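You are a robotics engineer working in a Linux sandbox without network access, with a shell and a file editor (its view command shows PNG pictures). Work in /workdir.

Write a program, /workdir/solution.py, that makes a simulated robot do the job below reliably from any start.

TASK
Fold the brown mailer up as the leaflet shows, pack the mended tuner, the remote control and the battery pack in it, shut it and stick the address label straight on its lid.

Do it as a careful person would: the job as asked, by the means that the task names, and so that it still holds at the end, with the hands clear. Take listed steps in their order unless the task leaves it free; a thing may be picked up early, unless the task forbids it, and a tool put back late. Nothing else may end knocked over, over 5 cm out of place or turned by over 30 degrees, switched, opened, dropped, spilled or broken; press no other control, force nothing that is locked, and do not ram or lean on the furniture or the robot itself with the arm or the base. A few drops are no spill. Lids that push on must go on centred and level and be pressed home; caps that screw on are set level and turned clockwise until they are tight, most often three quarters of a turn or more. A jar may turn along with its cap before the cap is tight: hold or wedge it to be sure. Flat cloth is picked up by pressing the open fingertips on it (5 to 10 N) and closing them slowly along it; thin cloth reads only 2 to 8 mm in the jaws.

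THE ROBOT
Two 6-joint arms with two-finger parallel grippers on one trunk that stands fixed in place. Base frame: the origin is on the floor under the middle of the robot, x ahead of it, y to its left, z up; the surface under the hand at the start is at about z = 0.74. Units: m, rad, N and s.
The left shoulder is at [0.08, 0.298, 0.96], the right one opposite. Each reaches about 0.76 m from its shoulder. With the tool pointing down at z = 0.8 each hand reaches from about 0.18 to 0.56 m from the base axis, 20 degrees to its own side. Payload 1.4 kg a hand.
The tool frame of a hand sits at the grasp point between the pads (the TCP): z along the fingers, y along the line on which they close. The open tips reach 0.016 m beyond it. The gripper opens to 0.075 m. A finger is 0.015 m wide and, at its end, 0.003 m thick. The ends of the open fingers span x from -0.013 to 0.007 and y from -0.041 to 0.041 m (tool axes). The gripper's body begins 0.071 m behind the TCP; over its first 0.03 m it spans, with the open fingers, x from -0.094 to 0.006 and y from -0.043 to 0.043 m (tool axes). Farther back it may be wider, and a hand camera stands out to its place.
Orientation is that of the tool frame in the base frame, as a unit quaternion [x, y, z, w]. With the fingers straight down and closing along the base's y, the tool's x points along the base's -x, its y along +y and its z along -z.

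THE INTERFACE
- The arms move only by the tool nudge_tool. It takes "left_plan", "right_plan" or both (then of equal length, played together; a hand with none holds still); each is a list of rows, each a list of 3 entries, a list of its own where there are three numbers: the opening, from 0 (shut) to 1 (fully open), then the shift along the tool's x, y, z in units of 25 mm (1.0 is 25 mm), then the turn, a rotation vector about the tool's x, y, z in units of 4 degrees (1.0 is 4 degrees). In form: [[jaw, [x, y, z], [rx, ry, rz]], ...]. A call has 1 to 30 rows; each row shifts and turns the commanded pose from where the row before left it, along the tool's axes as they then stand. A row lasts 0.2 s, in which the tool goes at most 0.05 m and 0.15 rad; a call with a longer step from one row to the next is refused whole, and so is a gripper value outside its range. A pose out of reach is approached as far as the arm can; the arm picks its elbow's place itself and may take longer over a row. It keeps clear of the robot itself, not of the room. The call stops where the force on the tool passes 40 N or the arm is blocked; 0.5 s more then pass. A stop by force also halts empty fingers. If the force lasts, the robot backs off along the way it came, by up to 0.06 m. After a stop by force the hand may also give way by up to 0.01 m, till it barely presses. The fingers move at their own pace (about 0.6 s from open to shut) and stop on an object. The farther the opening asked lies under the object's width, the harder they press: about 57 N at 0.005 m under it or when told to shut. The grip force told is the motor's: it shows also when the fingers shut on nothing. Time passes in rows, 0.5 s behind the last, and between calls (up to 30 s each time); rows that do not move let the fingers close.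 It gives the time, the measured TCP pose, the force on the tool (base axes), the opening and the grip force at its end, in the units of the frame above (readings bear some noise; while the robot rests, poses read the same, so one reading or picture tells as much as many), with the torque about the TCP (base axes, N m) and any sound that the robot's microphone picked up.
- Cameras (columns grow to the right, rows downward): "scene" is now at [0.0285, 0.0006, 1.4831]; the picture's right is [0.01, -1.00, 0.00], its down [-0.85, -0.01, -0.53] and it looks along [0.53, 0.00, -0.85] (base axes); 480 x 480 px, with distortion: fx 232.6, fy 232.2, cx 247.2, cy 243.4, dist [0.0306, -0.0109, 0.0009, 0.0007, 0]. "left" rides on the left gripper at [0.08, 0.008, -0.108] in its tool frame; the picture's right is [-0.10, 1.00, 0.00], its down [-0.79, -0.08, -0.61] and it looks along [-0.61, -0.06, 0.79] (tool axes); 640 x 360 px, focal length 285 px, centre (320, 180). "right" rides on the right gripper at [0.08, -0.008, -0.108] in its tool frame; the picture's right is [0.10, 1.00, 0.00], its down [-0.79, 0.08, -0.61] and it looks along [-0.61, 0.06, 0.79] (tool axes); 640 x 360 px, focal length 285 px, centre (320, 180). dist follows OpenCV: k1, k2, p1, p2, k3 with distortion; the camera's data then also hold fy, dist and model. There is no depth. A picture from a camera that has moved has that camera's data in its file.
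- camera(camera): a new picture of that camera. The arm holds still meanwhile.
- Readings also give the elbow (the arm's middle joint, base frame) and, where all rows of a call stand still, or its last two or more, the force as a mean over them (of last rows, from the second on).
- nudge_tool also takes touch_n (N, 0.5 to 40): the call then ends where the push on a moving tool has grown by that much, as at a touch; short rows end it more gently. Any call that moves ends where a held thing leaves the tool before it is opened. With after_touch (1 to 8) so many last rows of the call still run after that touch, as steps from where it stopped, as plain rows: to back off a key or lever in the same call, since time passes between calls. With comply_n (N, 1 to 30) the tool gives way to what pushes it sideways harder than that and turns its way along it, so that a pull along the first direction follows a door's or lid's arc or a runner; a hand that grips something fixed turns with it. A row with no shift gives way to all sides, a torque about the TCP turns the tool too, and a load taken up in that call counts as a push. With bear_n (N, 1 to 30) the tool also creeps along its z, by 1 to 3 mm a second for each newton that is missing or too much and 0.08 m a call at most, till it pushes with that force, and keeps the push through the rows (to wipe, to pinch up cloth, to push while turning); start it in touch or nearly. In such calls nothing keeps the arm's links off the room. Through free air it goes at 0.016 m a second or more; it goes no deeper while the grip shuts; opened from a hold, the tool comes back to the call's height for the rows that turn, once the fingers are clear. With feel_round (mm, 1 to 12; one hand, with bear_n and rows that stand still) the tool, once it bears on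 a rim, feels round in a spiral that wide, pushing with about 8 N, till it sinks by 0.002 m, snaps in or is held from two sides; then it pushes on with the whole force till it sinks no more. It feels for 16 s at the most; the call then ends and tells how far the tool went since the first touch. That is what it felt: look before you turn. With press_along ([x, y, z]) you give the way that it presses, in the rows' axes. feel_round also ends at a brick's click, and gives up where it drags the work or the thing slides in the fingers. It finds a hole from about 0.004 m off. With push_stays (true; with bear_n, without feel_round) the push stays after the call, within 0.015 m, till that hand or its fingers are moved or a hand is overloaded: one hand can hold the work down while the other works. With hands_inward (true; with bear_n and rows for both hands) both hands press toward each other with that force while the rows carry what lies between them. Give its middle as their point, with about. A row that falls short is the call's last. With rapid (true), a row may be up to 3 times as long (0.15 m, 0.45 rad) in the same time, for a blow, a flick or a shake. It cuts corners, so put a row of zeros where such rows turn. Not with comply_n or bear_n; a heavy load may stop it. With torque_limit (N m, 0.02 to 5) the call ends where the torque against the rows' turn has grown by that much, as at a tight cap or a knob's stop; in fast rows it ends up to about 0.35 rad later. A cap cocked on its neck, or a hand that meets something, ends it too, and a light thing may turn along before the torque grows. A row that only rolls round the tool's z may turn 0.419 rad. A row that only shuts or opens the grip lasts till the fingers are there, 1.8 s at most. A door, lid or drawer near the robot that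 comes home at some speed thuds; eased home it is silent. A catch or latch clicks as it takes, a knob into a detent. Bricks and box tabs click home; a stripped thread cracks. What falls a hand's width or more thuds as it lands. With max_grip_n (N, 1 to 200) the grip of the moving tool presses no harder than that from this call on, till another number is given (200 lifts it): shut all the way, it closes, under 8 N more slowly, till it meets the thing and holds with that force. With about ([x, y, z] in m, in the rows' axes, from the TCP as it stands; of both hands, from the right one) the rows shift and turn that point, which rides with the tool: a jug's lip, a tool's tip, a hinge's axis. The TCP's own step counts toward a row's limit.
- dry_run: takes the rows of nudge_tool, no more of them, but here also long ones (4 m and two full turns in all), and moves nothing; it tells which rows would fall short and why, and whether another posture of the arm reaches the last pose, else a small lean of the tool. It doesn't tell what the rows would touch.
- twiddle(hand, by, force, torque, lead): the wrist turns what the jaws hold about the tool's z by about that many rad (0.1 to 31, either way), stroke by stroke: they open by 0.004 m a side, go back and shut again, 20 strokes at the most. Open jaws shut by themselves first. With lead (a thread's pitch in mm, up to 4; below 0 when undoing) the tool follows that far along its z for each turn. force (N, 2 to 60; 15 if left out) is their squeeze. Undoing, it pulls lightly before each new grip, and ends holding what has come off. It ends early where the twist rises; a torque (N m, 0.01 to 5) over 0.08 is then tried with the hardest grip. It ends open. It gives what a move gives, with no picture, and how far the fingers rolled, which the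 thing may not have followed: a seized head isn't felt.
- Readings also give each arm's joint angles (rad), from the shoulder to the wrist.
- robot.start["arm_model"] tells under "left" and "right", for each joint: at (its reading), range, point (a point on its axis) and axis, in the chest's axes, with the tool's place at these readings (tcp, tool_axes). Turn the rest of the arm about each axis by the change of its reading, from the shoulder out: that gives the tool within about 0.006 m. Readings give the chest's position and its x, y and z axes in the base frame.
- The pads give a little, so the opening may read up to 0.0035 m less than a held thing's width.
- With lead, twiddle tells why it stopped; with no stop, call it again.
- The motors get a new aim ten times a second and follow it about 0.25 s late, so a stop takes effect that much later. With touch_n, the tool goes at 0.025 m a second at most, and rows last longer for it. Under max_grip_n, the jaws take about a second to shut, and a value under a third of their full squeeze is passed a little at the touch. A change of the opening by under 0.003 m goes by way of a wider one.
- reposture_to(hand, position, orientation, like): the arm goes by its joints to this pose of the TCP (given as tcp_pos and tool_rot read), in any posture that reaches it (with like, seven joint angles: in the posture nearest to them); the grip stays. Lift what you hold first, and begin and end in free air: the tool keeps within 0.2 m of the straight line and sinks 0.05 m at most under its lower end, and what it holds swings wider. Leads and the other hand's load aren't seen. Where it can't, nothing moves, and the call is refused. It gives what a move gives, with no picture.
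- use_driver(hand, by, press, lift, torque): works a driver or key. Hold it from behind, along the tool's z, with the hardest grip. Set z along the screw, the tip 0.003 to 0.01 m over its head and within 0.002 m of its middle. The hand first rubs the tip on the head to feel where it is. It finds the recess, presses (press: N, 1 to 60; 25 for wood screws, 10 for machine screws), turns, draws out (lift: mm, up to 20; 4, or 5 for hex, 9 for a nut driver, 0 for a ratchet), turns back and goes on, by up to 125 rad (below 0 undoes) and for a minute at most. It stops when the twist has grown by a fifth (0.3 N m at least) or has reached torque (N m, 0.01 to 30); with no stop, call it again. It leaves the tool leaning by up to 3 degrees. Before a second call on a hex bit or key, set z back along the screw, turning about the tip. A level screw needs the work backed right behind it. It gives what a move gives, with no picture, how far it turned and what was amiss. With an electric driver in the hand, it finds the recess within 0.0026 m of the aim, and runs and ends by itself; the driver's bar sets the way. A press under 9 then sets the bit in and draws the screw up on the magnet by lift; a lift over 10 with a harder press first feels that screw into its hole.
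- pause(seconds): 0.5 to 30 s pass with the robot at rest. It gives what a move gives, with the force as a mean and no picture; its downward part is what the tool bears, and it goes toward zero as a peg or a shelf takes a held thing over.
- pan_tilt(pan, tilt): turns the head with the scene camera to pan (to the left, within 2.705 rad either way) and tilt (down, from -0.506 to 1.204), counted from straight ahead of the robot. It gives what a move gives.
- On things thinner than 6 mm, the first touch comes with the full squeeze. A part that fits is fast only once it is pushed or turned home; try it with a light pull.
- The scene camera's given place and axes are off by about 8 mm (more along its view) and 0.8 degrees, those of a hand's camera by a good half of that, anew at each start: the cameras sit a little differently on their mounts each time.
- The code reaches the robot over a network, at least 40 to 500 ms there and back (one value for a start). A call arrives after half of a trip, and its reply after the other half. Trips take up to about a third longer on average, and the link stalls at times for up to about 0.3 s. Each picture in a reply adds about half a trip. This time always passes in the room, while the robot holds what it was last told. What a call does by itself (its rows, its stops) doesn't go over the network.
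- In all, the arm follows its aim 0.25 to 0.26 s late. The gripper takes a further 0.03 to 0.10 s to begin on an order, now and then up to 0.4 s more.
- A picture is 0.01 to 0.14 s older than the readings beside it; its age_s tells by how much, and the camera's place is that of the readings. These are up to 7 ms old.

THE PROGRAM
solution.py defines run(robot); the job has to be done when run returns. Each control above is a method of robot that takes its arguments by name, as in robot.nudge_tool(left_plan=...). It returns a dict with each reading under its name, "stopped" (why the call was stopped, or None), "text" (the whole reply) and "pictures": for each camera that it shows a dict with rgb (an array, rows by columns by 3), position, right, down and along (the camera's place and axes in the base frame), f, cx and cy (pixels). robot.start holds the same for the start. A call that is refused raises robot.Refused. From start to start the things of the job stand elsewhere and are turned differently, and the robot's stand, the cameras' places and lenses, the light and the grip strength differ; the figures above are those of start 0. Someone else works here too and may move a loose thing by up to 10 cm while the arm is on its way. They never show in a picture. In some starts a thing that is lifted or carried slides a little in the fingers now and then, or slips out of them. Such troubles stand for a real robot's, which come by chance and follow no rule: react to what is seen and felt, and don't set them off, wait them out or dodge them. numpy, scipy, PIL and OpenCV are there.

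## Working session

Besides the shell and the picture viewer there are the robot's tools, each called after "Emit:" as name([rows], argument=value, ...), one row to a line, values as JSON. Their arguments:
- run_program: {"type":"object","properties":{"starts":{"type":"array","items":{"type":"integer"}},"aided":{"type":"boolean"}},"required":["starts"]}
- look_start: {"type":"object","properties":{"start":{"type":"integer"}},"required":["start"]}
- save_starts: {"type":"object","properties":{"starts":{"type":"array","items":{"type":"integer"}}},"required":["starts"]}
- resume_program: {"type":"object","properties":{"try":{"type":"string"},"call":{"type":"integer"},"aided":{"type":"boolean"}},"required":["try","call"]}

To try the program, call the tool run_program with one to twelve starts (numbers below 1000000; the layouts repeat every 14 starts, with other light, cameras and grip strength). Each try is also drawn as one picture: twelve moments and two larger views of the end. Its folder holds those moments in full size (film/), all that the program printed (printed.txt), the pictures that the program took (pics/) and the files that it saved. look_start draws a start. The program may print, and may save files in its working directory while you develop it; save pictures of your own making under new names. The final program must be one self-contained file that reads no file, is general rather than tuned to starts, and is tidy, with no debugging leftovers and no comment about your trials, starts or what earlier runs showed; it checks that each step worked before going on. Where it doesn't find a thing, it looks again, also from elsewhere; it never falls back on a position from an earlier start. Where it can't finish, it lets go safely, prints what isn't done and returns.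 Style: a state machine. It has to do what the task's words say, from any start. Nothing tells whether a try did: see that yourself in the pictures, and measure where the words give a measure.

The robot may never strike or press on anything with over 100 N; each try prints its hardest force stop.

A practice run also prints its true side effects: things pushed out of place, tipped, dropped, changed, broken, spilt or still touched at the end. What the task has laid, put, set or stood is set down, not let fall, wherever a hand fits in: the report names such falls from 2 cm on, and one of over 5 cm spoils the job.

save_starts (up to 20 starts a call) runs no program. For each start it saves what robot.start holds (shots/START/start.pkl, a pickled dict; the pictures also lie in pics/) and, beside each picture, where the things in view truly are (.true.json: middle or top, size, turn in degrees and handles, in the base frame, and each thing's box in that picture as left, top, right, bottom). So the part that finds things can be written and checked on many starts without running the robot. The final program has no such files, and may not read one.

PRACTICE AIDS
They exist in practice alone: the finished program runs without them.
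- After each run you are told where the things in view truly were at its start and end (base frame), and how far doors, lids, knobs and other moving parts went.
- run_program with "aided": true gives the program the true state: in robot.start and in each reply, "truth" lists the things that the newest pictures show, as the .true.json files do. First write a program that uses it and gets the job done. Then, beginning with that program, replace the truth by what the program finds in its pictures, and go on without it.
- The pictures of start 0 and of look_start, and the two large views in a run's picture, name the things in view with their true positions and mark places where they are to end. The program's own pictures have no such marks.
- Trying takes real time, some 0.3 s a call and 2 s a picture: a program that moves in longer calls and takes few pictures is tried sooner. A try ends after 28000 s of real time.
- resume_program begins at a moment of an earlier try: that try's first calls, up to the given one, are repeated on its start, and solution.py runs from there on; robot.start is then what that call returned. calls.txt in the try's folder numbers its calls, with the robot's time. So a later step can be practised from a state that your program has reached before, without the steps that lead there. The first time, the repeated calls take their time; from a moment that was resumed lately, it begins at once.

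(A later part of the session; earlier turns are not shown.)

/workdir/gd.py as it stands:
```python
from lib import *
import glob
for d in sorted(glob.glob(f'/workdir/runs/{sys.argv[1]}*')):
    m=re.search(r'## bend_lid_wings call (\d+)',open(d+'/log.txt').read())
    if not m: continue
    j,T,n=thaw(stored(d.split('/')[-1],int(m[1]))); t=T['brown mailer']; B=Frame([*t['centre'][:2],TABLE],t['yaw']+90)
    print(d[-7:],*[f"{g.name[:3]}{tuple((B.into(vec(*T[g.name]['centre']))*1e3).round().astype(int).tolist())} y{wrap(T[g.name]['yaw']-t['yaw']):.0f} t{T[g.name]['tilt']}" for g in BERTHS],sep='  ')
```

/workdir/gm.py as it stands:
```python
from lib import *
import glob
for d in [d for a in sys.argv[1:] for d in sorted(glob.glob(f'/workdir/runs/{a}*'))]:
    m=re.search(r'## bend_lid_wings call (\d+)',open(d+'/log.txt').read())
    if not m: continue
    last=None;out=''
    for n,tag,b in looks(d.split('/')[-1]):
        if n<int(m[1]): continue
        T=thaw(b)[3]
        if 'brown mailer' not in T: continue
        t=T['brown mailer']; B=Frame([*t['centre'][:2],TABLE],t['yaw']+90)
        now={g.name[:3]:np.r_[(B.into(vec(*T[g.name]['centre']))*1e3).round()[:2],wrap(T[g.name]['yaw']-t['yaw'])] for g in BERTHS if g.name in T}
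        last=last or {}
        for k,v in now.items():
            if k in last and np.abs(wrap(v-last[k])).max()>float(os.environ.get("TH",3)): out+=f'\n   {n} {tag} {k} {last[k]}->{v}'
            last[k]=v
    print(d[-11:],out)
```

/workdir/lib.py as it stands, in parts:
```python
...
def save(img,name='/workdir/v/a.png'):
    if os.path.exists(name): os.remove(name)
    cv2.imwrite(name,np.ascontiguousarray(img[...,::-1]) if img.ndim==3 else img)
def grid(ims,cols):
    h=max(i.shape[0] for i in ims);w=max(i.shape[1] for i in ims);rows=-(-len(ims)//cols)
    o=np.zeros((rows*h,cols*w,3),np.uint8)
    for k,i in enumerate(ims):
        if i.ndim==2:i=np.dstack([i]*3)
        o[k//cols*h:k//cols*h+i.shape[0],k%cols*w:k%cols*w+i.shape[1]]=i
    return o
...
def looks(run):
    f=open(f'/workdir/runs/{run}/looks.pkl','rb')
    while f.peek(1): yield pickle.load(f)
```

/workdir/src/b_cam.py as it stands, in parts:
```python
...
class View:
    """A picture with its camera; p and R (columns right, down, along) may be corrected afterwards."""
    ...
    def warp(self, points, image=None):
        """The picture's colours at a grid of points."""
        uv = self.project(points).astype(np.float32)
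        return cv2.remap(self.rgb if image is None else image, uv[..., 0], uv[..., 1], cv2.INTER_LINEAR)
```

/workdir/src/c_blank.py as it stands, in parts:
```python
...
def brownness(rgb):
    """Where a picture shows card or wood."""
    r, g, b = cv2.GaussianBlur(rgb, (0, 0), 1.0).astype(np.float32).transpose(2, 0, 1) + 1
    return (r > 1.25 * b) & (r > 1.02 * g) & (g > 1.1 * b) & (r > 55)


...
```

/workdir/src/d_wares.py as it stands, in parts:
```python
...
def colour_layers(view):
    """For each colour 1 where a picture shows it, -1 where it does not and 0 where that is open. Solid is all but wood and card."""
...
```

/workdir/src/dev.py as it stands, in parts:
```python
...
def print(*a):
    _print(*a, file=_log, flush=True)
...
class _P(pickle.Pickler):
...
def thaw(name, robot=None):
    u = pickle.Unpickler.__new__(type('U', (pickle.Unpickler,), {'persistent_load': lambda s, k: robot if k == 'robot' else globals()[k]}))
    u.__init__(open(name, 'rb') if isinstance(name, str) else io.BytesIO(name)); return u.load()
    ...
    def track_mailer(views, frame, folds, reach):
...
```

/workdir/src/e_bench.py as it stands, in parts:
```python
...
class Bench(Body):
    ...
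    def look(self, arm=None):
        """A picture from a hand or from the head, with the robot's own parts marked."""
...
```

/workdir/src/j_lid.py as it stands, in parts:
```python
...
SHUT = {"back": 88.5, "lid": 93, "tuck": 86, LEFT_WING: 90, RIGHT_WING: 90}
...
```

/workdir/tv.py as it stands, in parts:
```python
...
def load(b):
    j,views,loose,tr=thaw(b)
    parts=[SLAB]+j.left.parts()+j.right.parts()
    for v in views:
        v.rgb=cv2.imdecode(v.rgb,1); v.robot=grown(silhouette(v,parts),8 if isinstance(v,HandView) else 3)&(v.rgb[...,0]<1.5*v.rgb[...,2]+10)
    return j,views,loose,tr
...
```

```bash
cd /workdir && cat src/d_track.py; sed -n 1,50p src/d_mailer.py; cat lk.py
```

```text
# ---------------------------------------------------------------- following the mailer by its edges

SLAB = corners((0.0, -0.4, 0.88), (0.152, 0.4, 0.892))  # the beam that carries the arms
HINGED = list(PANELS)[1:]
DIRECTIONS = 12
NEAR_MOVES = np.mgrid[-21:22:3, -18:19:3, -9:10:1.5].reshape(3, -1).T  # mm along u and v, degrees
FAR_MOVES = np.mgrid[-110:111:5, -110:111:5, -24:25:3].reshape(3, -1).T


def hangs_on(panel, hinge):
    return panel is not None and (panel == hinge or hangs_on(PANELS[panel][0], hinge))


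def edge_table(spacing=0.007):
    """Points along each panel's outline, each with the piece of outline that it stands for; a hinge counts once."""
    table = {}
    for name in HINGED:
        outline = PANELS[name][3]
        hinges = [(hinge, axis) for parent, hinge, axis, _ in PANELS.values() if parent == name]
        pieces = []
        for a, b in zip(outline, np.roll(outline, -1, 0)):
            n = int(np.linalg.norm(b - a) / spacing)
            if n > 1 and not any(np.linalg.norm(np.cross((a + b) / 2 - hinge, axis)) < 1e-4 for hinge, axis in hinges):
                pieces += [(a + (b - a) * (i + 0.5) / n, (b - a) / n) for i in range(n)]
        table[name] = np.array(pieces)
    return table


def edge_filter(angle):
    """An even and an odd filter for an edge of one direction, as one complex kernel."""
    y, x = np.mgrid[-5:6, -5:6]
    along, across = x * np.cos(angle) + y * np.sin(angle), y * np.cos(angle) - x * np.sin(angle)
    window, wave = np.exp(-0.5 * ((along / 3.5) ** 2 + (across / 1.2) ** 2)), np.exp(1.3j * across)
    return (window * (wave - np.average(wave, weights=window)) / window.sum()).astype(np.complex64)


EDGES = edge_table()
EDGE_TURNS_ON = np.array([[hangs_on(name, hinge) for hinge in HINGED] for name in HINGED for _ in EDGES[name]])
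EDGE_FILTERS = [edge_filter(np.pi * k / DIRECTIONS) for k in range(DIRECTIONS)]


def grown(mask, radius):
    return cv2.dilate(mask.astype(np.uint8), cv2.getStructuringElement(cv2.MORPH_ELLIPSE, (2 * radius + 1,) * 2)) > 0


def silhouette(view, parts):
    """Where convex parts lie in a picture."""
    mask = np.zeros(view.rgb.shape[:2], np.uint8)
    for part in parts:
        ahead = part[(part - view.p) @ view.R[:, 2] > 0.02]
        if len(ahead) > 2 and np.linalg.norm(part - view.p, axis=1).min() > 0.04:
            cv2.fillConvexPoly(mask, cv2.convexHull(view.project(ahead).round().astype(np.int32)), 1)
    return mask > 0


class Shape:
    """The edges of the mailer with given folds, in its own axes."""

    def __init__(self, folds):
        self.placed = {name: placement(name, folds) for name in PANELS}
        edges = np.concatenate([EDGES[name] @ self.placed[name][0].T + [self.placed[name][1], np.zeros(3)] for name in HINGED])
        self.points, self.pieces = edges[:, 0], edges[:, 1]

    def seen_from(self, eye, which):
        """The numbers of those among the edge points that no panel hides."""
        points = self.points[which]
        rays = (eye - points) / np.linalg.norm(eye - points, axis=1, keepdims=True)
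        hidden = np.zeros(len(points), bool)
        for name, (R, t) in self.placed.items():
            starts, ways, outline = (points - t) @ R, rays @ R, PANELS[name][3]
            distance = (CARD / 2 - starts[:, 2]) / (ways[:, 2] + 1e-9)
            inward = np.diff(outline, axis=0, append=outline[:1])[:, [1, 0, 2]] * [-1, 1, 0]
            sides = (starts + distance[:, None] * ways) @ inward.T > (outline * inward).sum(1)
            hidden |= (distance > 0.002) & (sides.all(1) | ~sides.any(1))
        return np.flatnonzero(which)[~hidden]

    def motions(self, k):
        """How edge points move for a millimetre along u and v, and for a degree of yaw and of each fold."""
        axes = np.array([Z] + [self.placed[name][0] @ PANELS[name][2] for name in HINGED])
        pivots = np.array([np.zeros(3)] + [self.placed[name][0] @ PANELS[name][1] + self.placed[name][1] for name in HINGED])
        turns = np.cross(np.radians(axes), self.points[k, None] - pivots) * np.c_[np.ones(len(k)), EDGE_TURNS_ON[k]][..., None]
        return np.concatenate([np.broadcast_to([0.001 * X, 0.001 * Y], (len(k), 2, 3)), turns], 1)


class EdgeMap:
    """How much each pixel of a picture speaks for an edge of card in each direction."""

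    def __init__(self, view):
        self.view, self.scale = view, 0.5 if isinstance(view, HandView) else 1.0

        def small(image):
            return cv2.resize(image.astype(np.float32), None, fx=self.scale, fy=self.scale, interpolation=cv2.INTER_AREA)

        grey = np.log(small(view.rgb) @ np.float32([0.3, 0.4, 0.3]) + 20)
        energy = np.array([cv2.filter2D(grey, -1, f.real.copy()) ** 2 + cv2.filter2D(grey, -1, f.imag.copy()) ** 2 for f in EDGE_FILTERS])
        self.open = ~grown(small(view.robot) > 0.3, 3)
        self.open[:2] = self.open[-2:] = self.open[:, :2] = self.open[:, -2:] = False
        card = grown(small(brownness(view.rgb) | (view.rgb.max(-1) < 70)) > 0.5, 2)
        self.strength = energy / (cv2.dilate(energy.max(0), np.ones((3, 3))) + 0.008 ** 2) * (self.open & card)
        self.votes = np.array([cv2.GaussianBlur(s, (0, 0), 1.0) - 0.7 * cv2.blur(s, (15, 15)) for s in self.strength])
        self.votes -= self.open * np.where(card, 0.03, 0.3)

    def pixels(self, points):
        return (self.view.project(points) + 0.5) * self.scale - 0.5

    def trace(self, frame, shape, which):
        """The edge points in view: their numbers, pixels, directions (rad) and weights."""
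        k = shape.seen_from(frame.into(self.view.p), which)
        pixels = self.pixels(frame.out(shape.points[k]))
        piece = self.pixels(frame.out(shape.points[k] + shape.pieces[k])) - pixels
        near = self.view.inside(pixels / self.scale, -40) & ((frame.out(shape.points[k]) - self.view.p) @ self.view.R[:, 2] > 0.06)
        return k[near], pixels[near], np.arctan2(piece[near, 1], piece[near, 0]), np.minimum(np.linalg.norm(piece[near], axis=1) / 3, 1)

    def at(self, layers, pixels, angles):
        x, y = [np.clip(pixels[..., i] + 0.5, 0, n - 1).astype(int) for i, n in enumerate(self.open.shape[::-1])]
        return layers[np.rint(angles * DIRECTIONS / np.pi).astype(int) % len(layers), y, x]

    def score(self, frame, shape, which, moves):
        """The votes for some of the edges, for each move (mm along u and v, degrees) of the mailer from a frame."""
        k, _, angles, weights = self.trace(frame, shape, which)
        turns, index = np.unique(moves[:, 2], return_inverse=True)
        turned = np.array([Frame(frame.o, frame.yaw + turn).out(shape.points[k]) for turn in turns], np.float32)
        shifts = (0.001 * moves[:, :2] @ frame.R.T[:2]).astype(np.float32)
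        return self.at(self.votes, self.pixels(turned[index] + shifts[:, None]), angles) @ weights


def moved(frame, move):
    return Frame(frame.out([0.001 * move[0], 0.001 * move[1], 0]), frame.yaw + move[2])


def search_mailer(maps, frame, folds, loose, moves=NEAR_MOVES):
    """Tries moves from a frame and, for the best ones, all angles of the loose folds, given as {panel: degrees either way}."""
    def turning_on(hinges):
        return EDGE_TURNS_ON[:, [HINGED.index(hinge) for hinge in hinges]].any(1)

    def score(trial, which):
        shape = Shape({**folds, **trial})
        under_table = (shape.points[which, 2] < -0.003).any()
        return sum(edges.score(frame, shape, which, moves) for edges in maps) - 100 * under_table

    sparse = np.arange(len(EDGE_TURNS_ON)) % 2 == 0
    total = 2 * score({}, ~turning_on(loose) & sparse) - 1.5 * np.minimum(np.linalg.norm(moves / [10, 10, 5], axis=1), 4)
    best = np.union1d(np.argsort(-total)[:60], np.argsort(-total - 2 * score({}, turning_on(loose) & sparse))[:40])
    moves, total, folds = moves[best], total[best], dict(folds)
    for hinge in sorted(loose, key=HINGED.index):
        angles = folds[hinge] + loose[hinge] * np.linspace(-1, 1, 2 * int(max(min(loose[hinge] / 1.5, 8), loose[hinge] / 3.5)) + 1)
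        angles = np.unique(np.clip(angles, -20, 120))
        which = turning_on([hinge]) & ~turning_on([other for other in loose if other != hinge and hangs_on(other, hinge)])
        scores = np.array([score({hinge: angle}, which) - 2.5 * abs(angle - folds[hinge]) / min(loose[hinge], 45) for angle in angles])
        total = total + scores.max(0)
        folds[hinge] = angles[scores[:, total.argmax()].argmax()]
    return moved(frame, moves[total.argmax()]), folds


def fit_mailer(maps, frame, folds):
    """Draws place and folds to the nearest edges seen. Gives them, and the share of the edges in view that were found."""
    offsets = np.arange(-3, 4)
    spread = np.r_[6, 6, 3, np.full(len(HINGED), 7), np.full(2 * len(maps), 0.5)]
    state, n = np.zeros(len(spread)), 3 + len(HINGED)

    def result():
        return moved(frame, state[:3]), {name: folds[name] + change for name, change in zip(HINGED, state[3:n])}

    for reach in (2.5, 1.5, 1.2):
        place, shape = result()[0], Shape(result()[1])
        rows, misses, weights, in_view = [], [], [], 1e-6
        for i, edges in enumerate(maps):
            k, pixels, angles, weight = edges.trace(place, shape, np.ones(len(shape.points), bool))
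            across = np.c_[-np.sin(angles), np.cos(angles)]
            J = np.zeros((len(k), len(state)))
            J[:, :n] = ((edges.pixels(place.out(shape.points[k, None] + shape.motions(k))) - pixels[:, None]) * across[:, None]).sum(-1)
            J[:, n + 2 * i:n + 2 * i + 2] = across
            pixels = pixels + state[n + 2 * i:n + 2 * i + 2]
            found = edges.at(edges.strength, pixels[:, None] + offsets[:, None] * across[:, None], angles[:, None]) * np.exp(-0.15 * (offsets / reach) ** 2)
            rows.append(J)
            misses.append(found ** 3 @ offsets / ((found ** 3).sum(1) + 1e-9) + J @ state)
            weights.append(weight * found.max(1) ** 2)
            in_view += weight @ edges.at(edges.open[None], pixels, angles)
        J, misses, weights = map(np.concatenate, (rows, misses, weights))
        for _ in range(4):
            fitting = weights / (1 + (1.5 * (J @ state - misses) / reach) ** 4)
            state = np.linalg.solve(J.T * fitting @ J + 4 * np.diag(spread ** -2.0), J.T * fitting @ misses)
    return *result(), fitting.sum() / in_view


def track_mailer(views, frame, folds, loose):
    """The mailer's frame and folds and how well they fit; where they fit badly nearby, the last view is searched far around."""
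    maps = [EdgeMap(view) for view in views]
    near = fit_mailer(maps, *search_mailer(maps, frame, folds, loose))
    if near[2] > 0.33:
        return near
    elsewhere = search_mailer(maps[-1:], frame, folds, {}, FAR_MOVES)[0]
    far = fit_mailer(maps, *search_mailer(maps, elsewhere, folds, loose))
    return far if far[2] > near[2] + 0.04 else near


# ---------------------------------------------------------------- the mailer as it folds

def panel_table():
    """Each panel's parent, hinge point, hinge axis and outline, all on the flat blank. Paired panels are (name, side)."""
    def both_sides(*half):
        return list(half) + [(u, -v) for u, v in half[::-1]]

    table = {"floor": (None, (0, 0), Y, both_sides((-0.064, 0.103), (0.064, 0.103))),
             "front": ("floor", (-0.064, 0), Y, both_sides((-0.064, 0.1005), (-0.137, 0.1005))),
             "back": ("floor", (0.064, 0), -Y, both_sides((0.064, 0.1005), (0.1377, 0.1005))),
             "lid": ("back", (0.1377, 0), -Y, both_sides((0.1377, 0.092), (0.262, 0.092))),
             "tuck": ("lid", (0.262, 0), -Y, both_sides((0.262, 0.088), (0.305, 0.088), (0.323, 0.08), (0.3295, 0.062)))}
    for s in (1, -1):
        def add(name, parent, hinge, *outline):
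            table[name, s] = (parent, (0, s * hinge), s * X, [(u, s * v) for u, v in outline])

        for name, t in (("front", -1), ("back", 1)):
            ear = (0.067, 0.1005), (0.067, 0.157), (0.071, 0.161), (0.119, 0.161), (0.133, 0.136), (0.1346, 0.1005)
            add(name + " ear", name, 0.1005, *[(t * u, v) for u, v in ear])
        add("outer", "floor", 0.103, (-0.0653, 0.103), (-0.0653, 0.1766), (0.0653, 0.1766), (0.0653, 0.103))
        add("top", ("outer", s), 0.1766, (-0.061, 0.1766), (-0.061, 0.1833), (0.061, 0.1833), (0.061, 0.1766))
        add("inner", ("top", s), 0.1833, (-0.061, 0.1833), (-0.058, 0.254), (0.058, 0.254), (0.061, 0.1833))
        add("wing", "lid", 0.092, (0.141, 0.092), (0.165, 0.132), (0.193, 0.157), (0.232, 0.157), (0.2554, 0.092))
    return {name: (parent, vec(*hinge, CARD / 2), axis, np.array([(u, v, CARD / 2) for u, v in outline]))
            for name, (parent, hinge, axis, outline) in table.items()}


PANELS = panel_table()


def placement(panel, folds):
    """The turn and shift that take a panel from the flat blank to where the folds (degrees by panel) put it."""
    parent, hinge, axis, _ = PANELS[panel]
    if parent is None:
        return np.eye(3), np.zeros(3)
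    R, t = placement(parent, folds)
    turn = rot(axis, folds.get(panel, 0.0))
    return R @ turn, t + R @ (hinge - turn @ hinge)


def folded(panel, folds, points):
    R, t = placement(panel, folds)
    return np.asarray(points, float) @ R.T + t


def crease_moment(deg, length):
    """The moment (N m) with which a crease of some length resists its first folding."""
    return 1.1 * length * np.clip(deg / 10, 0, 1)
"""lk.py RUN:call:lrs ... : plain pictures of looks"""
from tv import *
ims=[]
for a in sys.argv[1:]:
    r,c,w=a.split(':')
    for n,tag,b in looks(r):
        if n==int(c):
            j,views,loose,tr=load(b);c=views[2].project(j.box.out((0.02,0,0.05))).astype(int)
            for k in w: ims.append(np.clip(255*({'l':views[0].rgb[::-1,::-1],'r':views[1].rgb[::-1,::-1],'s':cv2.resize(views[2].rgb[c[1]-45:c[1]+45,c[0]-80:c[0]+80],None,fx=4,fy=4,interpolation=cv2.INTER_CUBIC)}[k]/255.)**0.7,0,255).astype(np.uint8))
            break
save(grid(ims,2))
```

```bash
cd /workdir; cat tv.py | head -30; python3 lk.py 106_start57:669:lrs 106_start74:565:lrs
```

```text
from lib import *
import lib
def load(b):
    j,views,loose,tr=thaw(b)
    parts=[SLAB]+j.left.parts()+j.right.parts()
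    for v in views:
        v.rgb=cv2.imdecode(v.rgb,1); v.robot=grown(silhouette(v,parts),8 if isinstance(v,HandView) else 3)&(v.rgb[...,0]<1.5*v.rgb[...,2]+10)
    return j,views,loose,tr
def truth(j,tr):
    t=tr['brown mailer'];f=dict(j.folds)
    for k in f:
        if true_name(k) in tr: f[k]=tr[true_name(k)]['now']
    B=Frame([*t['centre'][:2],TABLE],t['yaw']+90)
    return B,f
def draw(v,B,f,col=(0,255,0),im=None):
    if im is None:
        im=np.clip(v.rgb*1.25,0,255).astype(np.uint8);im[v.robot]//=2
    S=Shape(f);p=S.points[S.seen_from(B.into(v.p),*[np.ones(len(S.points),bool)][:S.seen_from.__code__.co_argcount-2])];uv=v.project(B.out(p));uv=uv[v.inside(uv,2)].round().astype(int)
    im[uv[:,1],uv[:,0]]=col
    if isinstance(v,HandView): im[uv[:,1]+1,uv[:,0]]=col;im[uv[:,1],uv[:,0]+1]=col;im[uv[:,1]+1,uv[:,0]+1]=col
    return im
def row(views,ims,B):
    c=views[2].project(B.out((0.04,0,0.05))).astype(int)
    return np.hstack([ims[0][::-1,::-1],ims[1][::-1,::-1],cv2.resize(ims[2][c[1]-60:c[1]+60,c[0]-90:c[0]+90],None,fx=3,fy=3,interpolation=cv2.INTER_CUBIC)])
def scene_cal(run):
    p=sorted(lib._g.glob(f'/workdir/runs/{run}/pics/*_scene.png'))[1]
    d=json.load(open(p[:-3]+'json'));d['rgb']=cv2.imread(p)[...,::-1];v=View(d)
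    B=thaw(next(looks(run))[2])[0].box
    assert read_blank(v,B)
    return v.p,v.R
```

View /workdir/v/a.png

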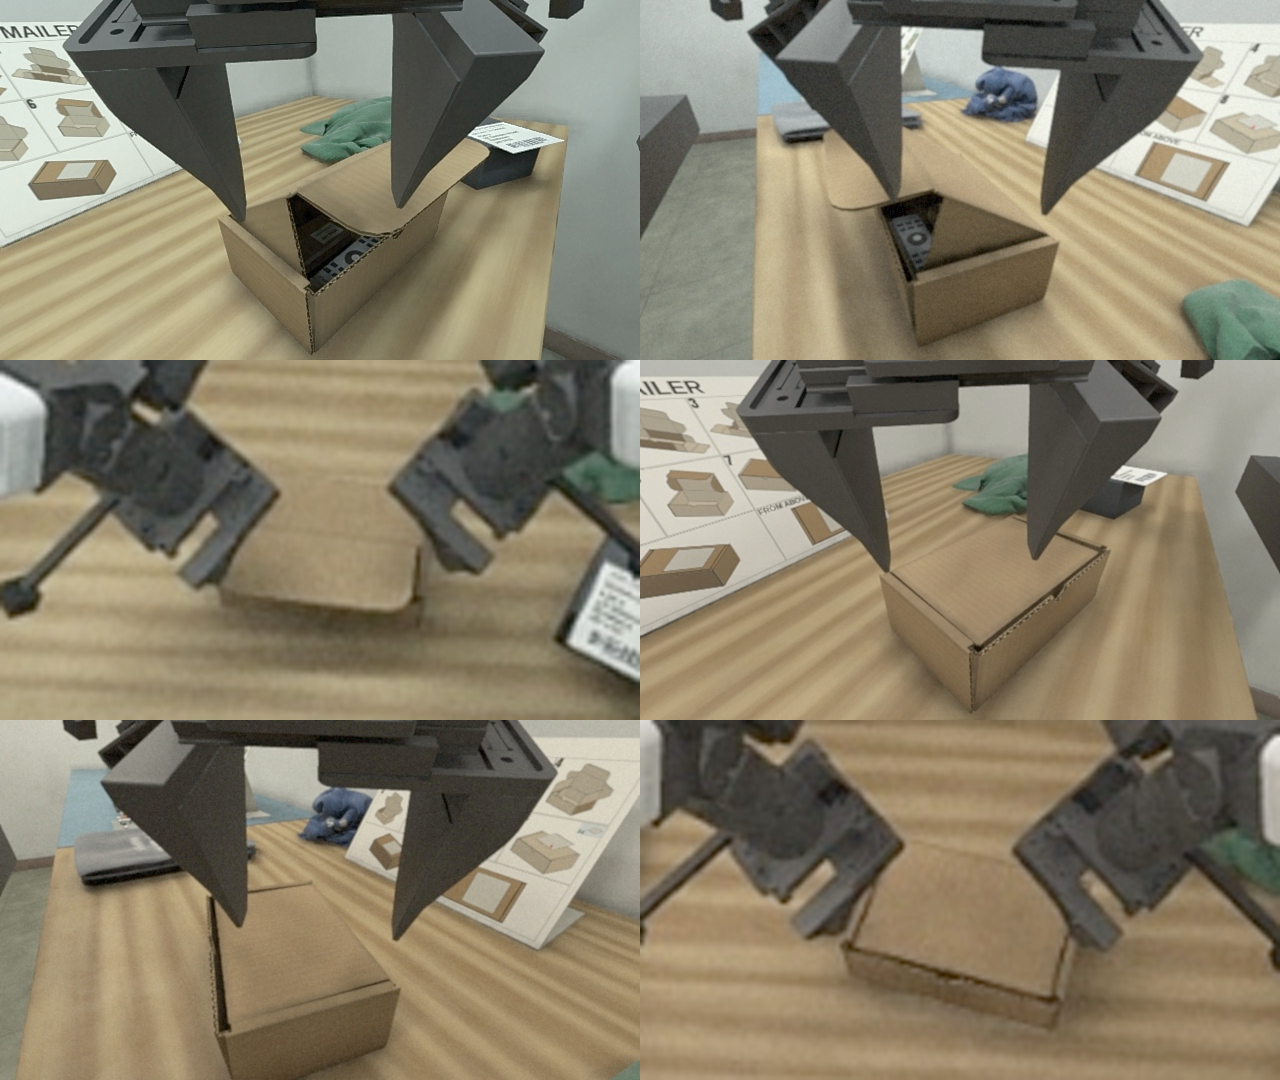

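```bash
cd /workdir && cat > /tmp/t.py <<'E'
import sys,glob; sys.path.insert(0,'/workdir')
from tv import *
def card_share(views,B):
    top=B.out(np.mgrid[-0.045:0.045:19j,-0.08:0.08:33j,0.078:1].reshape(3,-1).T)[None]
    out=[]
    for v in views[:2]:
        free=v.warp(top,(~v.robot).astype(np.float32)); c=v.warp(top,(brownness(v.rgb)&~v.robot).astype(np.float32))
        out.append(c.sum()/free.sum())
    return np.round(out,2)
for d in sorted(glob.glob('runs/10[356]_*')):
    r=os.path.basename(d); s=''
    for n,tag,b in looks(r):
        if tag.startswith('press_lid'):
            j,views,loose,tr=load(b)
            res=[track_mailer(views,j.box,j.folds|SHUT|g|j.fast,{'back':6,'lid':l}) for g,l in (({},4),({'lid':59,'tuck':32},12))]
            s+=f" | true {tr['brown mailer lid']['now']:.0f} q{res[0][2]:.2f}/{res[1][2]:.2f} {card_share(views,res[0][0])}"
    if s: print(r[:3],r[-2:],s)
E
python3 /tmp/t.py; python3 gd.py 106 | cut -c1-200
```

```text
105 56  | true 91 q0.50/0.33 [1. 1.]
105 58  | true 92 q0.40/0.33 [1. 1.]
105 59  | true 91 q0.44/0.34 [1. 1.]
105 61  | true 91 q0.41/0.36 [1. 1.]
105 62  | true 91 q0.44/0.33 [0.99 0.99]
105 63  | true 91 q0.43/0.35 [1. 1.]
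105 64  | true 84 q0.37/0.38 [1. 1.]
105 65  | true 91 q0.43/0.33 [0.99 0.99]
105 66  | true 91 q0.40/0.37 [1.   0.98]
105 68  | true 91 q0.48/0.36 [1. 1.]
105 69  | true 82 q0.42/0.37 [1. 1.]
106 57  | true 58 q0.28/0.41 [0.69 0.72]
106 64  | true 56 q0.25/0.18 [0.71 0.72]
106 68  | true 91 q0.47/0.34 [1. 1.]
106 70  | true 93 q0.33/0.23 [1. 1.]
start57  men(35, 17, 12) y0 t0  bat(27, -58, 11) y94 t0  rem(-24, -5, 11) y-89 t0
start64  men(33, 30, 12) y-178 t0  bat(27, -58, 11) y92 t0  rem(-25, -5, 11) y-90 t0
start68  men(35, 17, 12) y0 t0  bat(24, -50, 11) y-91 t0  rem(-26, -7, 11) y-90 t0
start70  men(34, 23, 12) y2 t0  bat(29, -62, 11) y90 t0  rem(-25, -10, 11) y-89 t0
start71  men(36, 16, 12) y0 t0  bat(27, -59, 11) y89 t0  rem(-24, -4, 11) y-91 t0
start72  men(35, 30, 12) y-180 t0  bat(26, -56, 11) y90 t0  rem(-26, -4, 11) y-89 t0
start73  men(33, 12, 12) y0 t0  bat(24, -49, 16) y89 t90  rem(-27, -5, 11) y-91 t0
start74  men(34, 21, 12) y-2 t0  bat(25, -56, 11) y89 t0  rem(-27, 0, 11) y-91 t0
start75  men(34, 23, 12) y0 t0  bat(26, -55, 11) y-91 t0  rem(-27, 4, 11) y-91 t0
start81  men(33, 16, 12) y1 t0  bat(28, -58, 11) y-89 t0  rem(-27, -2, 11) y-91 t0Traceback (most recent call last):
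  File "/tmp/t.py", line 16, in <module>
    s+=f" | true {tr['brown mailer lid']['now']:.0f} q{res[0][2]:.2f}/{res[1][2]:.2f} {card_share(views,res[0][0])}"
                  ~~^^^^^^^^^^^^^^^^^^^^
KeyError: 'brown mailer lid'
```

```bash
cd /workdir && sed -i "s/tr\['brown mailer lid'\]\['now'\]/tr.get('brown mailer lid',{'now':-1})['now']/; s/10\[356\]_\*/106_start[78]*/" /tmp/t.py && python3 /tmp/t.py; python3 gm.py 106 2>&1 | cut -c1-260 | head -30
```

```text
106 70  | true 93 q0.33/0.23 [1. 1.]
106 71  | true 58 q0.36/0.45 [0.76 0.85] | true 58 q0.25/0.36 [0.58 0.69] | true -1 q0.29/0.39 [0.86 0.88] | true 59 q0.22/0.40 [0.68 0.72]
106 72  | true 55 q0.26/0.42 [0.67 0.76] | true 57 q0.25/0.22 [0.6  0.74]
106 73  | true 57 q0.24/0.24 [0.67 0.7 ] | true 58 q0.21/0.43 [0.7  0.65]
106 74  | true 91 q0.33/0.37 [1.   0.99]
106 75  | true 92 q0.32/0.20 [0.99 0.99]
106 81  | true 57 q0.23/0.42 [0.67 0.7 ]
106_start57 
   669 press_lid+4 men [32. 17. -1.]->[28. 19.  1.]
   669 press_lid+4 rem [-25.  -5. -88.]->[-31.  -4. -87.]
   685 drag+20 bat [ 26. -57.  94.]->[ 25. -61.  95.]
106_start64 
   568 press_lid+4 bat [ 27. -58.  92.]->[ 27. -63.  93.]
106_start68 
106_start70 
106_start71 
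   571 tuck_in+13 rem [-27.  -6. -89.]->[-31.  -5. -90.]
   586 press_lid+4 men [31. 15.  0.]->[26. 17.  1.]
   586 press_lid+4 rem [-31.  -5. -90.]->[-38.  -4. -90.]
   644 lower_lid+8 men [26. 17.  2.]->[36. 17.  0.]
   644 lower_lid+8 bat [ 21. -62.  90.]->[ 36. -63.  90.]
   644 lower_lid+8 rem [-38.  -4. -89.]->[-12.  -5. -90.]
   669 press_lid+4 men [35. 17.  0.]->[33. 21.  0.]
   669 press_lid+4 rem [-12.  -6. -89.]->[-16.  -4. -89.]
   778 press_lid+4 men [34. 21.  0.]->[33. 26.  1.]
   836 lower_lid+8 men [32. 26.  1.]->[36. 26.  0.]
   836 lower_lid+8 rem [-17.  -0. -88.]->[-11.  -1. -90.]
106_start72 
   668 press_lid+4 men [  33.   30. -179.]->[  32.   34. -178.]
106_start73 
106_start74 
106_start75 
106_start81 
   571 press_lid+4 rem [-29.  -5. -91.]->[-33.  -6. -91.]
```

```bash
cd /workdir && grep -E "FIND|PLAN|^pack|^## (pack|check|reach|make_room|turn_tray)" runs/106_start76/log.txt | cut -c1-130 | head -70
```

```text
   FIND mended scene m1.15 [800. 471.] 20.0 err(308,118,39.0) z0.749 t0
   FIND batter scene m0.67 [481. 621.] -50.0 err(-161,353,-12.0) z0.748 t0
   FIND batter left m0.49 [637. 508.] 31.0 err(-5,240,-21.0) z0.748 t0
   FIND batter left m0.59 [346. 284.] -85.0 err(-296,16,43.0) z0.748 t0
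   FIND batter left m1.68 [640. 271.] 50.0 err(-2,3,-2.0) z0.748 t0
   FIND remote scene m0.55 [ 522. -207.] 45.0 err(187,-583,23.0) z0.748 t0
   FIND remote left m0.72 [559. 605.] -88.5 err(224,229,-20.5) z0.748 t0
   FIND remote left m1.69 [327. 382.] 21.5 err(-8,6,-0.5) z0.748 t0
PLAN [0.33 0.09] [array([ 0.1, -0. ,  0.5, -1.2, -2.2,  3.9]), array([ 0.3, -0.4,  0.5, -4.8,  1.3, -0.9])]
## make_room call 60 t 94 13:47:09
PLAN remote control [0.33 0.38] 22 (0, 20) -> [0.5  0.41] 14 2s
   FIND remote left m1.60 [331. 381.] 21.5 err(-4,5,-0.5) z0.748 t0
## make_room call 72 t 116 13:47:44
PLAN battery pack [0.64 0.27] 50 (270, 25) -> [0.5  0.51] 26 2s
   FIND batter left m1.79 [642. 271.] 52.5 err(-0,3,0.5) z0.748 t0
## make_room call 84 t 139 13:48:25
## turn_tray call 414 t 615 14:03:21
## pack call 434 t 643 14:03:46
   FIND mended scene m1.15 [799. 471.] 20.0 err(214,75,5.0) z0.749 t0
   FIND mended scene m1.24 [701. 439.] 30.0 err(124,46,17.0) z0.749 t0
## pack call 446 t 667 14:05:34
   FIND mended scene m1.25 [701. 438.] 30.0 err(124,45,17.0) z0.749 t0
   FIND mended left m1.45 [701. 431.] 27.5 err(124,38,14.5) z0.749 t0
   FIND mended scene m1.03 [768. 475.] 23.5 err(191,82,10.5) z0.749 t0
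   FIND mended left m1.01 [703. 433.] 26.0 err(126,40,13.0) z0.749 t0
   FIND mended left m1.00 [257. 536.] -86.5 err(-320,143,-9.5) z0.749 t0
   FIND mended left m1.09 [572. 394.] 20.0 err(-5,1,7.0) z0.749 t0
   FIND mended left m0.90 [505. 428.] 6.5 err(-72,35,-6.5) z0.749 t0
pack: the mended tuner is not to be seen
## reach_in call 493 t 734 14:07:17
## check_inside call 494 t 738 14:07:20
   FIND mended left m0.60 [507.  21.] -8.7 
## pack call 498 t 745 14:07:27
   FIND mended scene m1.04 [768. 475.] 23.5 err(191,82,10.5) z0.749 t0
   FIND mended left m1.02 [703. 433.] 26.5 err(126,40,13.5) z0.749 t0
   FIND mended left m1.00 [257. 535.] -86.5 err(-320,142,-9.5) z0.749 t0
   FIND mended left m1.20 [573. 393.] 18.5 err(-4,0,5.5) z0.749 t0
   FIND mended left m1.29 [573. 391.] 18.5 err(-4,-2,5.5) z0.749 t0
## check_inside call 528 t 792 14:08:24
   FIND mended left m1.36 [426.  51.] -51.2 err(-5,0,-3.2) z0.752 t0
## pack call 532 t 798 14:08:30
   FIND batter scene m0.61 [522. 539.] 25.0 err(21,37,-1.0) z0.787 t0
   FIND batter left m0.59 [534. 356.] -86.0 err(33,-146,-22.0) z0.787 t0
   FIND batter left m0.60 [306. 413.] -60.0 err(-195,-89,4.0) z0.787 t0
   FIND batter left m0.61 [606. 347.] -72.5 err(105,-155,-8.5) z0.787 t0
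   FIND batter left m0.59 [471. 361.] -80.0 err(-30,-141,-16.0) z0.787 t0
pack: the battery pack is not to be seen
## reach_in call 568 t 847 14:09:27
## check_inside call 569 t 850 14:09:30
   FIND batter left m0.50 [505.  25.] -9.8 err(4,-477,-35.8) z0.787 t0
## pack call 573 t 857 14:09:37
   FIND batter scene m0.60 [523. 538.] 25.0 err(22,36,-1.0) z0.787 t0
   FIND batter left m0.59 [535. 355.] 65.0 err(34,-147,39.0) z0.787 t0
   FIND batter left m0.60 [306. 417.] -60.0 err(-195,-85,4.0) z0.787 t0
   FIND batter left m0.60 [602. 183.] 70.0 err(101,-319,44.0) z0.787 t0
   FIND batter left m0.60 [471. 357.] 67.5 err(-30,-145,41.5) z0.787 t0
pack: the battery pack is not to be seen
## reach_in call 609 t 903 14:10:42
## check_inside call 610 t 906 14:10:46
   FIND batter left m0.50 [500.  19.] -12.6 err(-1,-483,-38.6) z0.787 t0
## pack call 615 t 915 14:10:55
   FIND batter scene m0.59 [524. 538.] 25.0 err(23,36,-1.0) z0.787 t0
   FIND batter left m0.60 [536. 353.] -86.0 err(35,-149,-22.0) z0.787 t0
   FIND batter left m0.59 [337. 247.] -90.0 err(-164,-255,-26.0) z0.787 t0
   FIND batter left m0.60 [598. 180.] 69.5 err(97,-322,43.5) z0.787 t0
   FIND batter left m0.62 [658. 430.] -50.0 err(157,-72,14.0) z0.787 t0
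pack: the battery pack is not to be seen
## reach_in call 651 t 963 14:11:57
## check_inside call 652 t 966 14:12:00
   FIND batter left m0.51 [504.  20.] -11.9 err(3,-482,-37.9) z0.787 t0
```

```bash
cd /workdir && cat src/d_wares.py; ls runs/106_start76/pics/*png | head -24 | xargs -n1 basename | tr '\n' ' '; python3 - <<'E'
import sys; sys.path.insert(0,'/workdir')
from lib import *
import glob
P=sorted(glob.glob('runs/106_start76/pics/0*_scene.png'))[2]; L=sorted(glob.glob('runs/106_start76/pics/0*_left.png'))[9]
ims=[]
for p in (P,L):
    d=json.load(open(p[:-3]+'json')); d['rgb']=cv2.imread(p)[...,::-1].copy(); v=View(d)
    c=colour_layers(v); ims+=[v.rgb,np.dstack([(c[k]>=0)*255 for k in ('solid',)*3]).astype(np.uint8)]
save(grid(ims,2))
E
```

```text
# ---------------------------------------------------------------- the goods and the label in pictures

Thing = namedtuple("Thing", "name length width height colour sure", defaults=[1.15])  # sure: the match that rules out a mistake
TUNER = Thing("mended tuner", 0.099, 0.054, 0.018, "black")
REMOTE = Thing("remote control", 0.132, 0.04, 0.016, "grey")
BATTERY = Thing("battery pack", 0.026, 0.054, 0.016, "green", 0.9)  # each is gripped across its width
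LABEL = Thing("address label", 0.1, 0.1, 0.0, "white")


def colour_layers(view):
    """For each colour 1 where a picture shows it, -1 where it does not and 0 where that is open. Solid is all but wood and card."""
    r, g, b = cv2.GaussianBlur(view.rgb.astype(np.float32), (0, 0), 0.7).transpose(2, 0, 1)
    brown, warmth, light = brownness(view.rgb), (r - b) / (r + b + 100), r + g + b
    solid = np.clip(2.5 - 5 * warmth / np.median(np.r_[warmth[brown], 0.25]), -1, 1)
    patches = ndimage.label((solid < 0) | view.robot)[0]
    solid[np.bincount(patches.ravel())[patches] < 0.004 * solid.size] = 1  # brown print is no wood
    light = light / np.median(np.r_[light[brown], 350])
    green = np.sign(g - 1.2 * np.maximum(r, b) - 5)
    shown = {"solid": 1, "green": green, "white": np.clip(4 * light - 3.6, -1, 1),
             "grey": np.minimum(-green, np.where(light > 0.6, 1, 0.3)), "black": np.minimum(-green, np.where(light < 1, 1, 0.3))}
    return {colour: (np.minimum(solid, layer) * ~view.robot).astype(np.float32) for colour, layer in shown.items()}


def grid_round(frame, reach, step):
    n = int(reach / step)
    return frame.out(np.mgrid[-n:n + 1, -n:n + 1, 0:1].T[0] * step)


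def outside_by(frame, thing, points):
    """How far points lie outside a thing's outline."""
    return (np.abs(frame.into(points)[..., :2]) - [thing.length / 2, thing.width / 2]).max(-1)


def find_thing(view, thing, near, reach, turn=90):
    """A thing's frame, within a reach and a turn of a frame on its level, and how well it matches there (up to 2)."""
    layers = colour_layers(view)
    radius = np.hypot(thing.length, thing.width) / 2 + 0.018
    for step, turns in ((0.003, np.arange(-turn, turn + 1, 5)), (0.001, np.arange(-5, 5.1, 0.5))):
        points, cells = grid_round(near, reach + radius, step), grid_round(Frame(np.zeros(3), 0), radius, step)
        own, around = [np.minimum(view.warp(points, layers[colour]), view.warp(points + thing.height * Z, layers[colour]))
                       for colour in (thing.colour, "solid" if thing.height else thing.colour)]
        found = []
        for by in turns:
            out = outside_by(Frame(np.zeros(3), by), thing, cells).astype(np.float32)
            inner, ring = np.clip(-out / 0.005, 0, 1), np.clip(1 - np.abs(out / 0.005 - 1), 0, 1)
            score = cv2.matchTemplate(own, inner / inner.sum(), cv2.TM_CCORR) - cv2.matchTemplate(around, ring / ring.sum(), cv2.TM_CCORR)
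            i, j = np.add(np.unravel_index(score.argmax(), score.shape), len(cells) // 2)
            found.append((Frame(points[i, j], near.yaw + by), score.max()))
        (near, match), reach = max(found, key=lambda one: one[1]), 0.006
    return near, match
000_left.png 000_right.png 000_scene.png 005_scene.png 009_left.png 013_left.png 016_left.png 020_left.png 024_left.png 027_left.png 032_right.png 036_right.png 039_right.png 043_right.png 047_right.png 050_right.png 055_scene.png 058_left.png 062_left.png 067_left.png 070_left.png 074_left.png 078_left.png 093_left.png Traceback (most recent call last):
  File "<stdin>", line 8, in <module>
  File "src", line 919, in colour_layers
AttributeError: 'View' object has no attribute 'robot'
```

View /workdir/v/a.png

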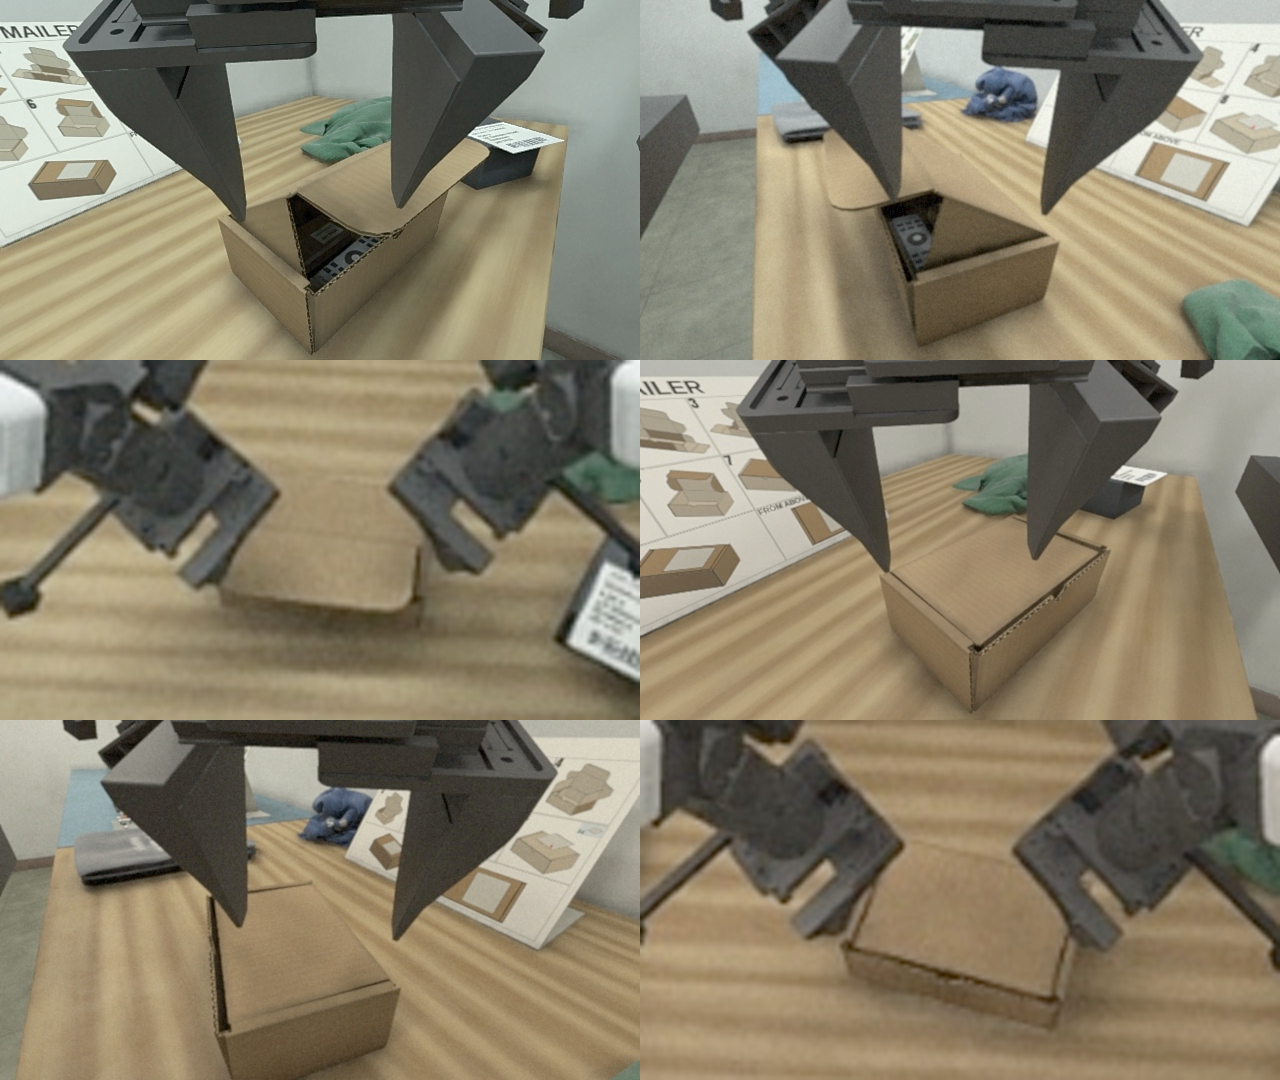

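```bash
cd /workdir && cat > pic.py <<'E'
"""pictures of a run with the program's state: pics(run) -> (call,name,view,job,truth)"""
from lib import *
import glob
def pics(run,want=lambda c,n:True):
    calls=[int(l.split()[0]) for l in open(f'runs/{run}/calls.txt') if l.split()[-1]=='camera']
    P=[f for f in glob.glob(f'runs/{run}/pics/*.png') if not os.path.basename(f).startswith('000')]
    P.sort(key=lambda f:int(os.path.basename(f).split('_')[0]))
    f=open(f'runs/{run}/cks.pkl','rb'); S=[]
    while f.peek(1): S.append(pickle.load(f))
    for c,p in zip(calls,P):
        name=os.path.basename(p)[:-4].split('_')[1]
        if not want(c,name): continue
        d=json.load(open(p[:-3]+'json')); d['rgb']=cv2.imread(p)[...,::-1].copy()
        j,tr,_=thaw([b for n,b in S if n<=c][-1])
        j.still=True; j.robot=type('R',(),{'camera':staticmethod(lambda camera:{'pictures':{camera:d}})})
        yield c,name,j.look(j.arms.get(name)),j,tr
E
python3 - <<'E'
import sys; sys.path.insert(0,'/workdir')
from pic import *
ims=[]
for c,n,v,j,tr in pics('106_start76',lambda c,n:n=='scene' and (40<c<50 or 434<c<440)):
    L=colour_layers(v); m=np.dstack([(L['solid']*127+128)]*3).astype(np.uint8); m[v.robot]=(255,0,0); ims+=[v.rgb[:330],m[:330]]; print(c)
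save(cv2.resize(grid(ims,2),None,fx=1.4,fy=1.4))
E
```

```text
44
437
```

View /workdir/v/a.png

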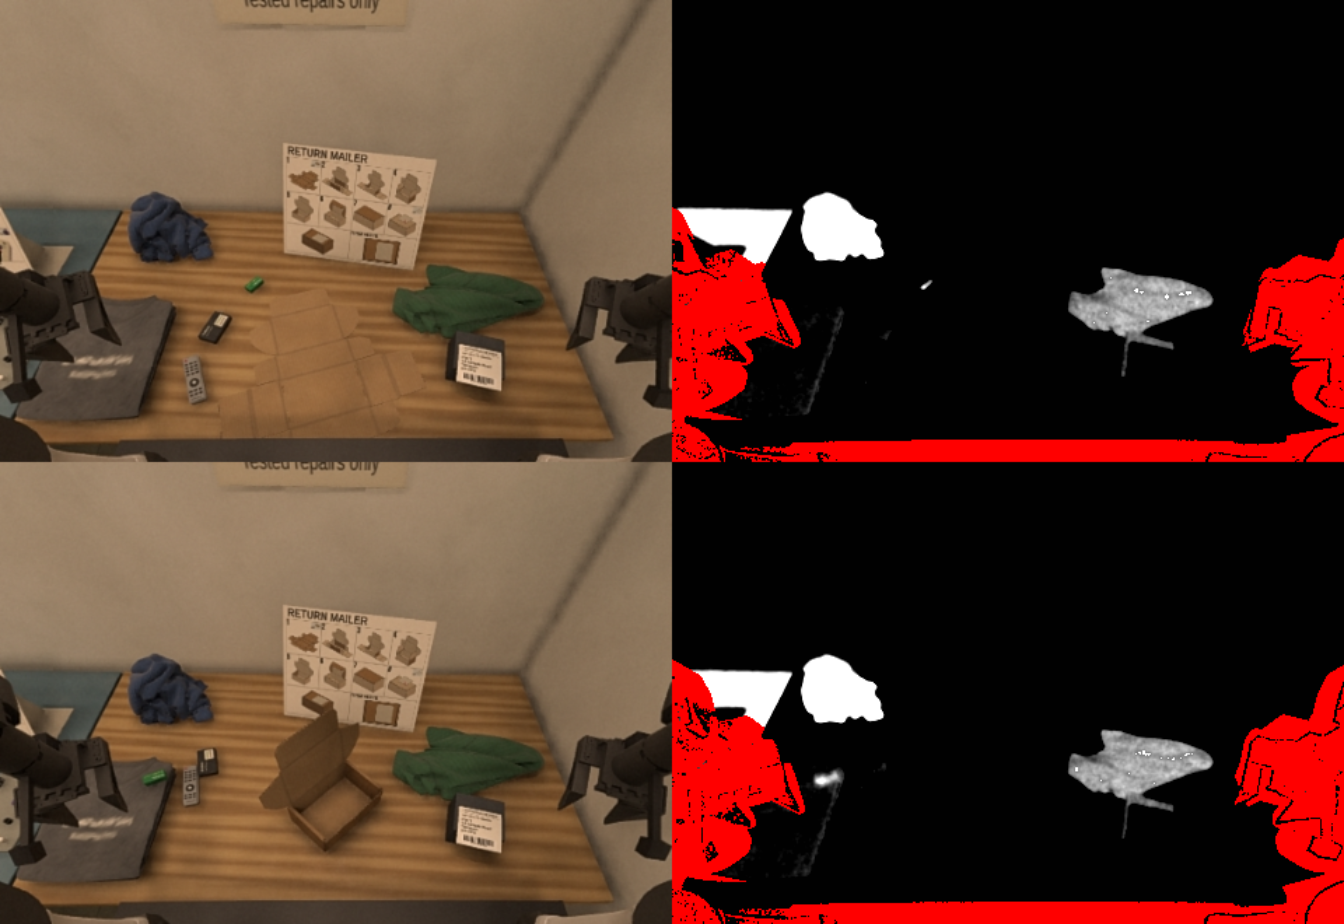

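Emit:
save_starts(starts=[1000,1001,1002,1003,1004,1005,1006,1007,1008,1009,1010,1011,1012,1013,1014,1015,1016,1017,1018,1019])

```text
shots/1000: start.pkl, pics/000_scene.true.json, pics/000_right.true.json, pics/000_left.true.json
shots/1001: start.pkl, pics/000_scene.true.json, pics/000_right.true.json, pics/000_left.true.json
shots/1002: start.pkl, pics/000_scene.true.json, pics/000_right.true.json, pics/000_left.true.json
shots/1003: start.pkl, pics/000_scene.true.json, pics/000_right.true.json, pics/000_left.true.json
shots/1004: start.pkl, pics/000_scene.true.json, pics/000_right.true.json, pics/000_left.true.json
shots/1005: start.pkl, pics/000_scene.true.json, pics/000_right.true.json, pics/000_left.true.json
shots/1006: start.pkl, pics/000_scene.true.json, pics/000_right.true.json, pics/000_left.true.json
shots/1007: start.pkl, pics/000_scene.true.json, pics/000_right.true.json, pics/000_left.true.json
shots/1008: start.pkl, pics/000_scene.true.json, pics/000_right.true.json, pics/000_left.true.json
shots/1009: start.pkl, pics/000_scene.true.json, pics/000_right.true.json, pics/000_left.true.json
shots/1010: start.pkl, pics/000_scene.true.json, pics/000_right.true.json, pics/000_left.true.json
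shots/1011: start.pkl, pics/000_scene.true.json, pics/000_right.true.json, pics/000_left.true.json
shots/1012: start.pkl, pics/000_scene.true.json, pics/000_right.true.json, pics/000_left.true.json
shots/1013: start.pkl, pics/000_scene.true.json, pics/000_right.true.json, pics/000_left.true.json
shots/1014: start.pkl, pics/000_scene.true.json, pics/000_right.true.json, pics/000_left.true.json
shots/1015: start.pkl, pics/000_scene.true.json, pics/000_right.true.json, pics/000_left.true.json
shots/1016: start.pkl, pics/000_scene.true.json, pics/000_right.true.json, pics/000_left.true.json
shots/1017: start.pkl, pics/000_scene.true.json, pics/000_right.true.json, pics/000_left.true.json
shots/1018: start.pkl, pics/000_scene.true.json, pics/000_right.true.json, pics/000_left.true.json
shots/1019: start.pkl, pics/000_scene.true.json, pics/000_right.true.json, pics/000_left.true.json
```

```bash
cd /workdir; ls shots | wc -l; df -h . | tail -1; ls runs | sed 's/.*start//' | sort -n | uniq | wc -l
```

```text
34
/dev/vda        252G   32G   50G  39% /
65
```

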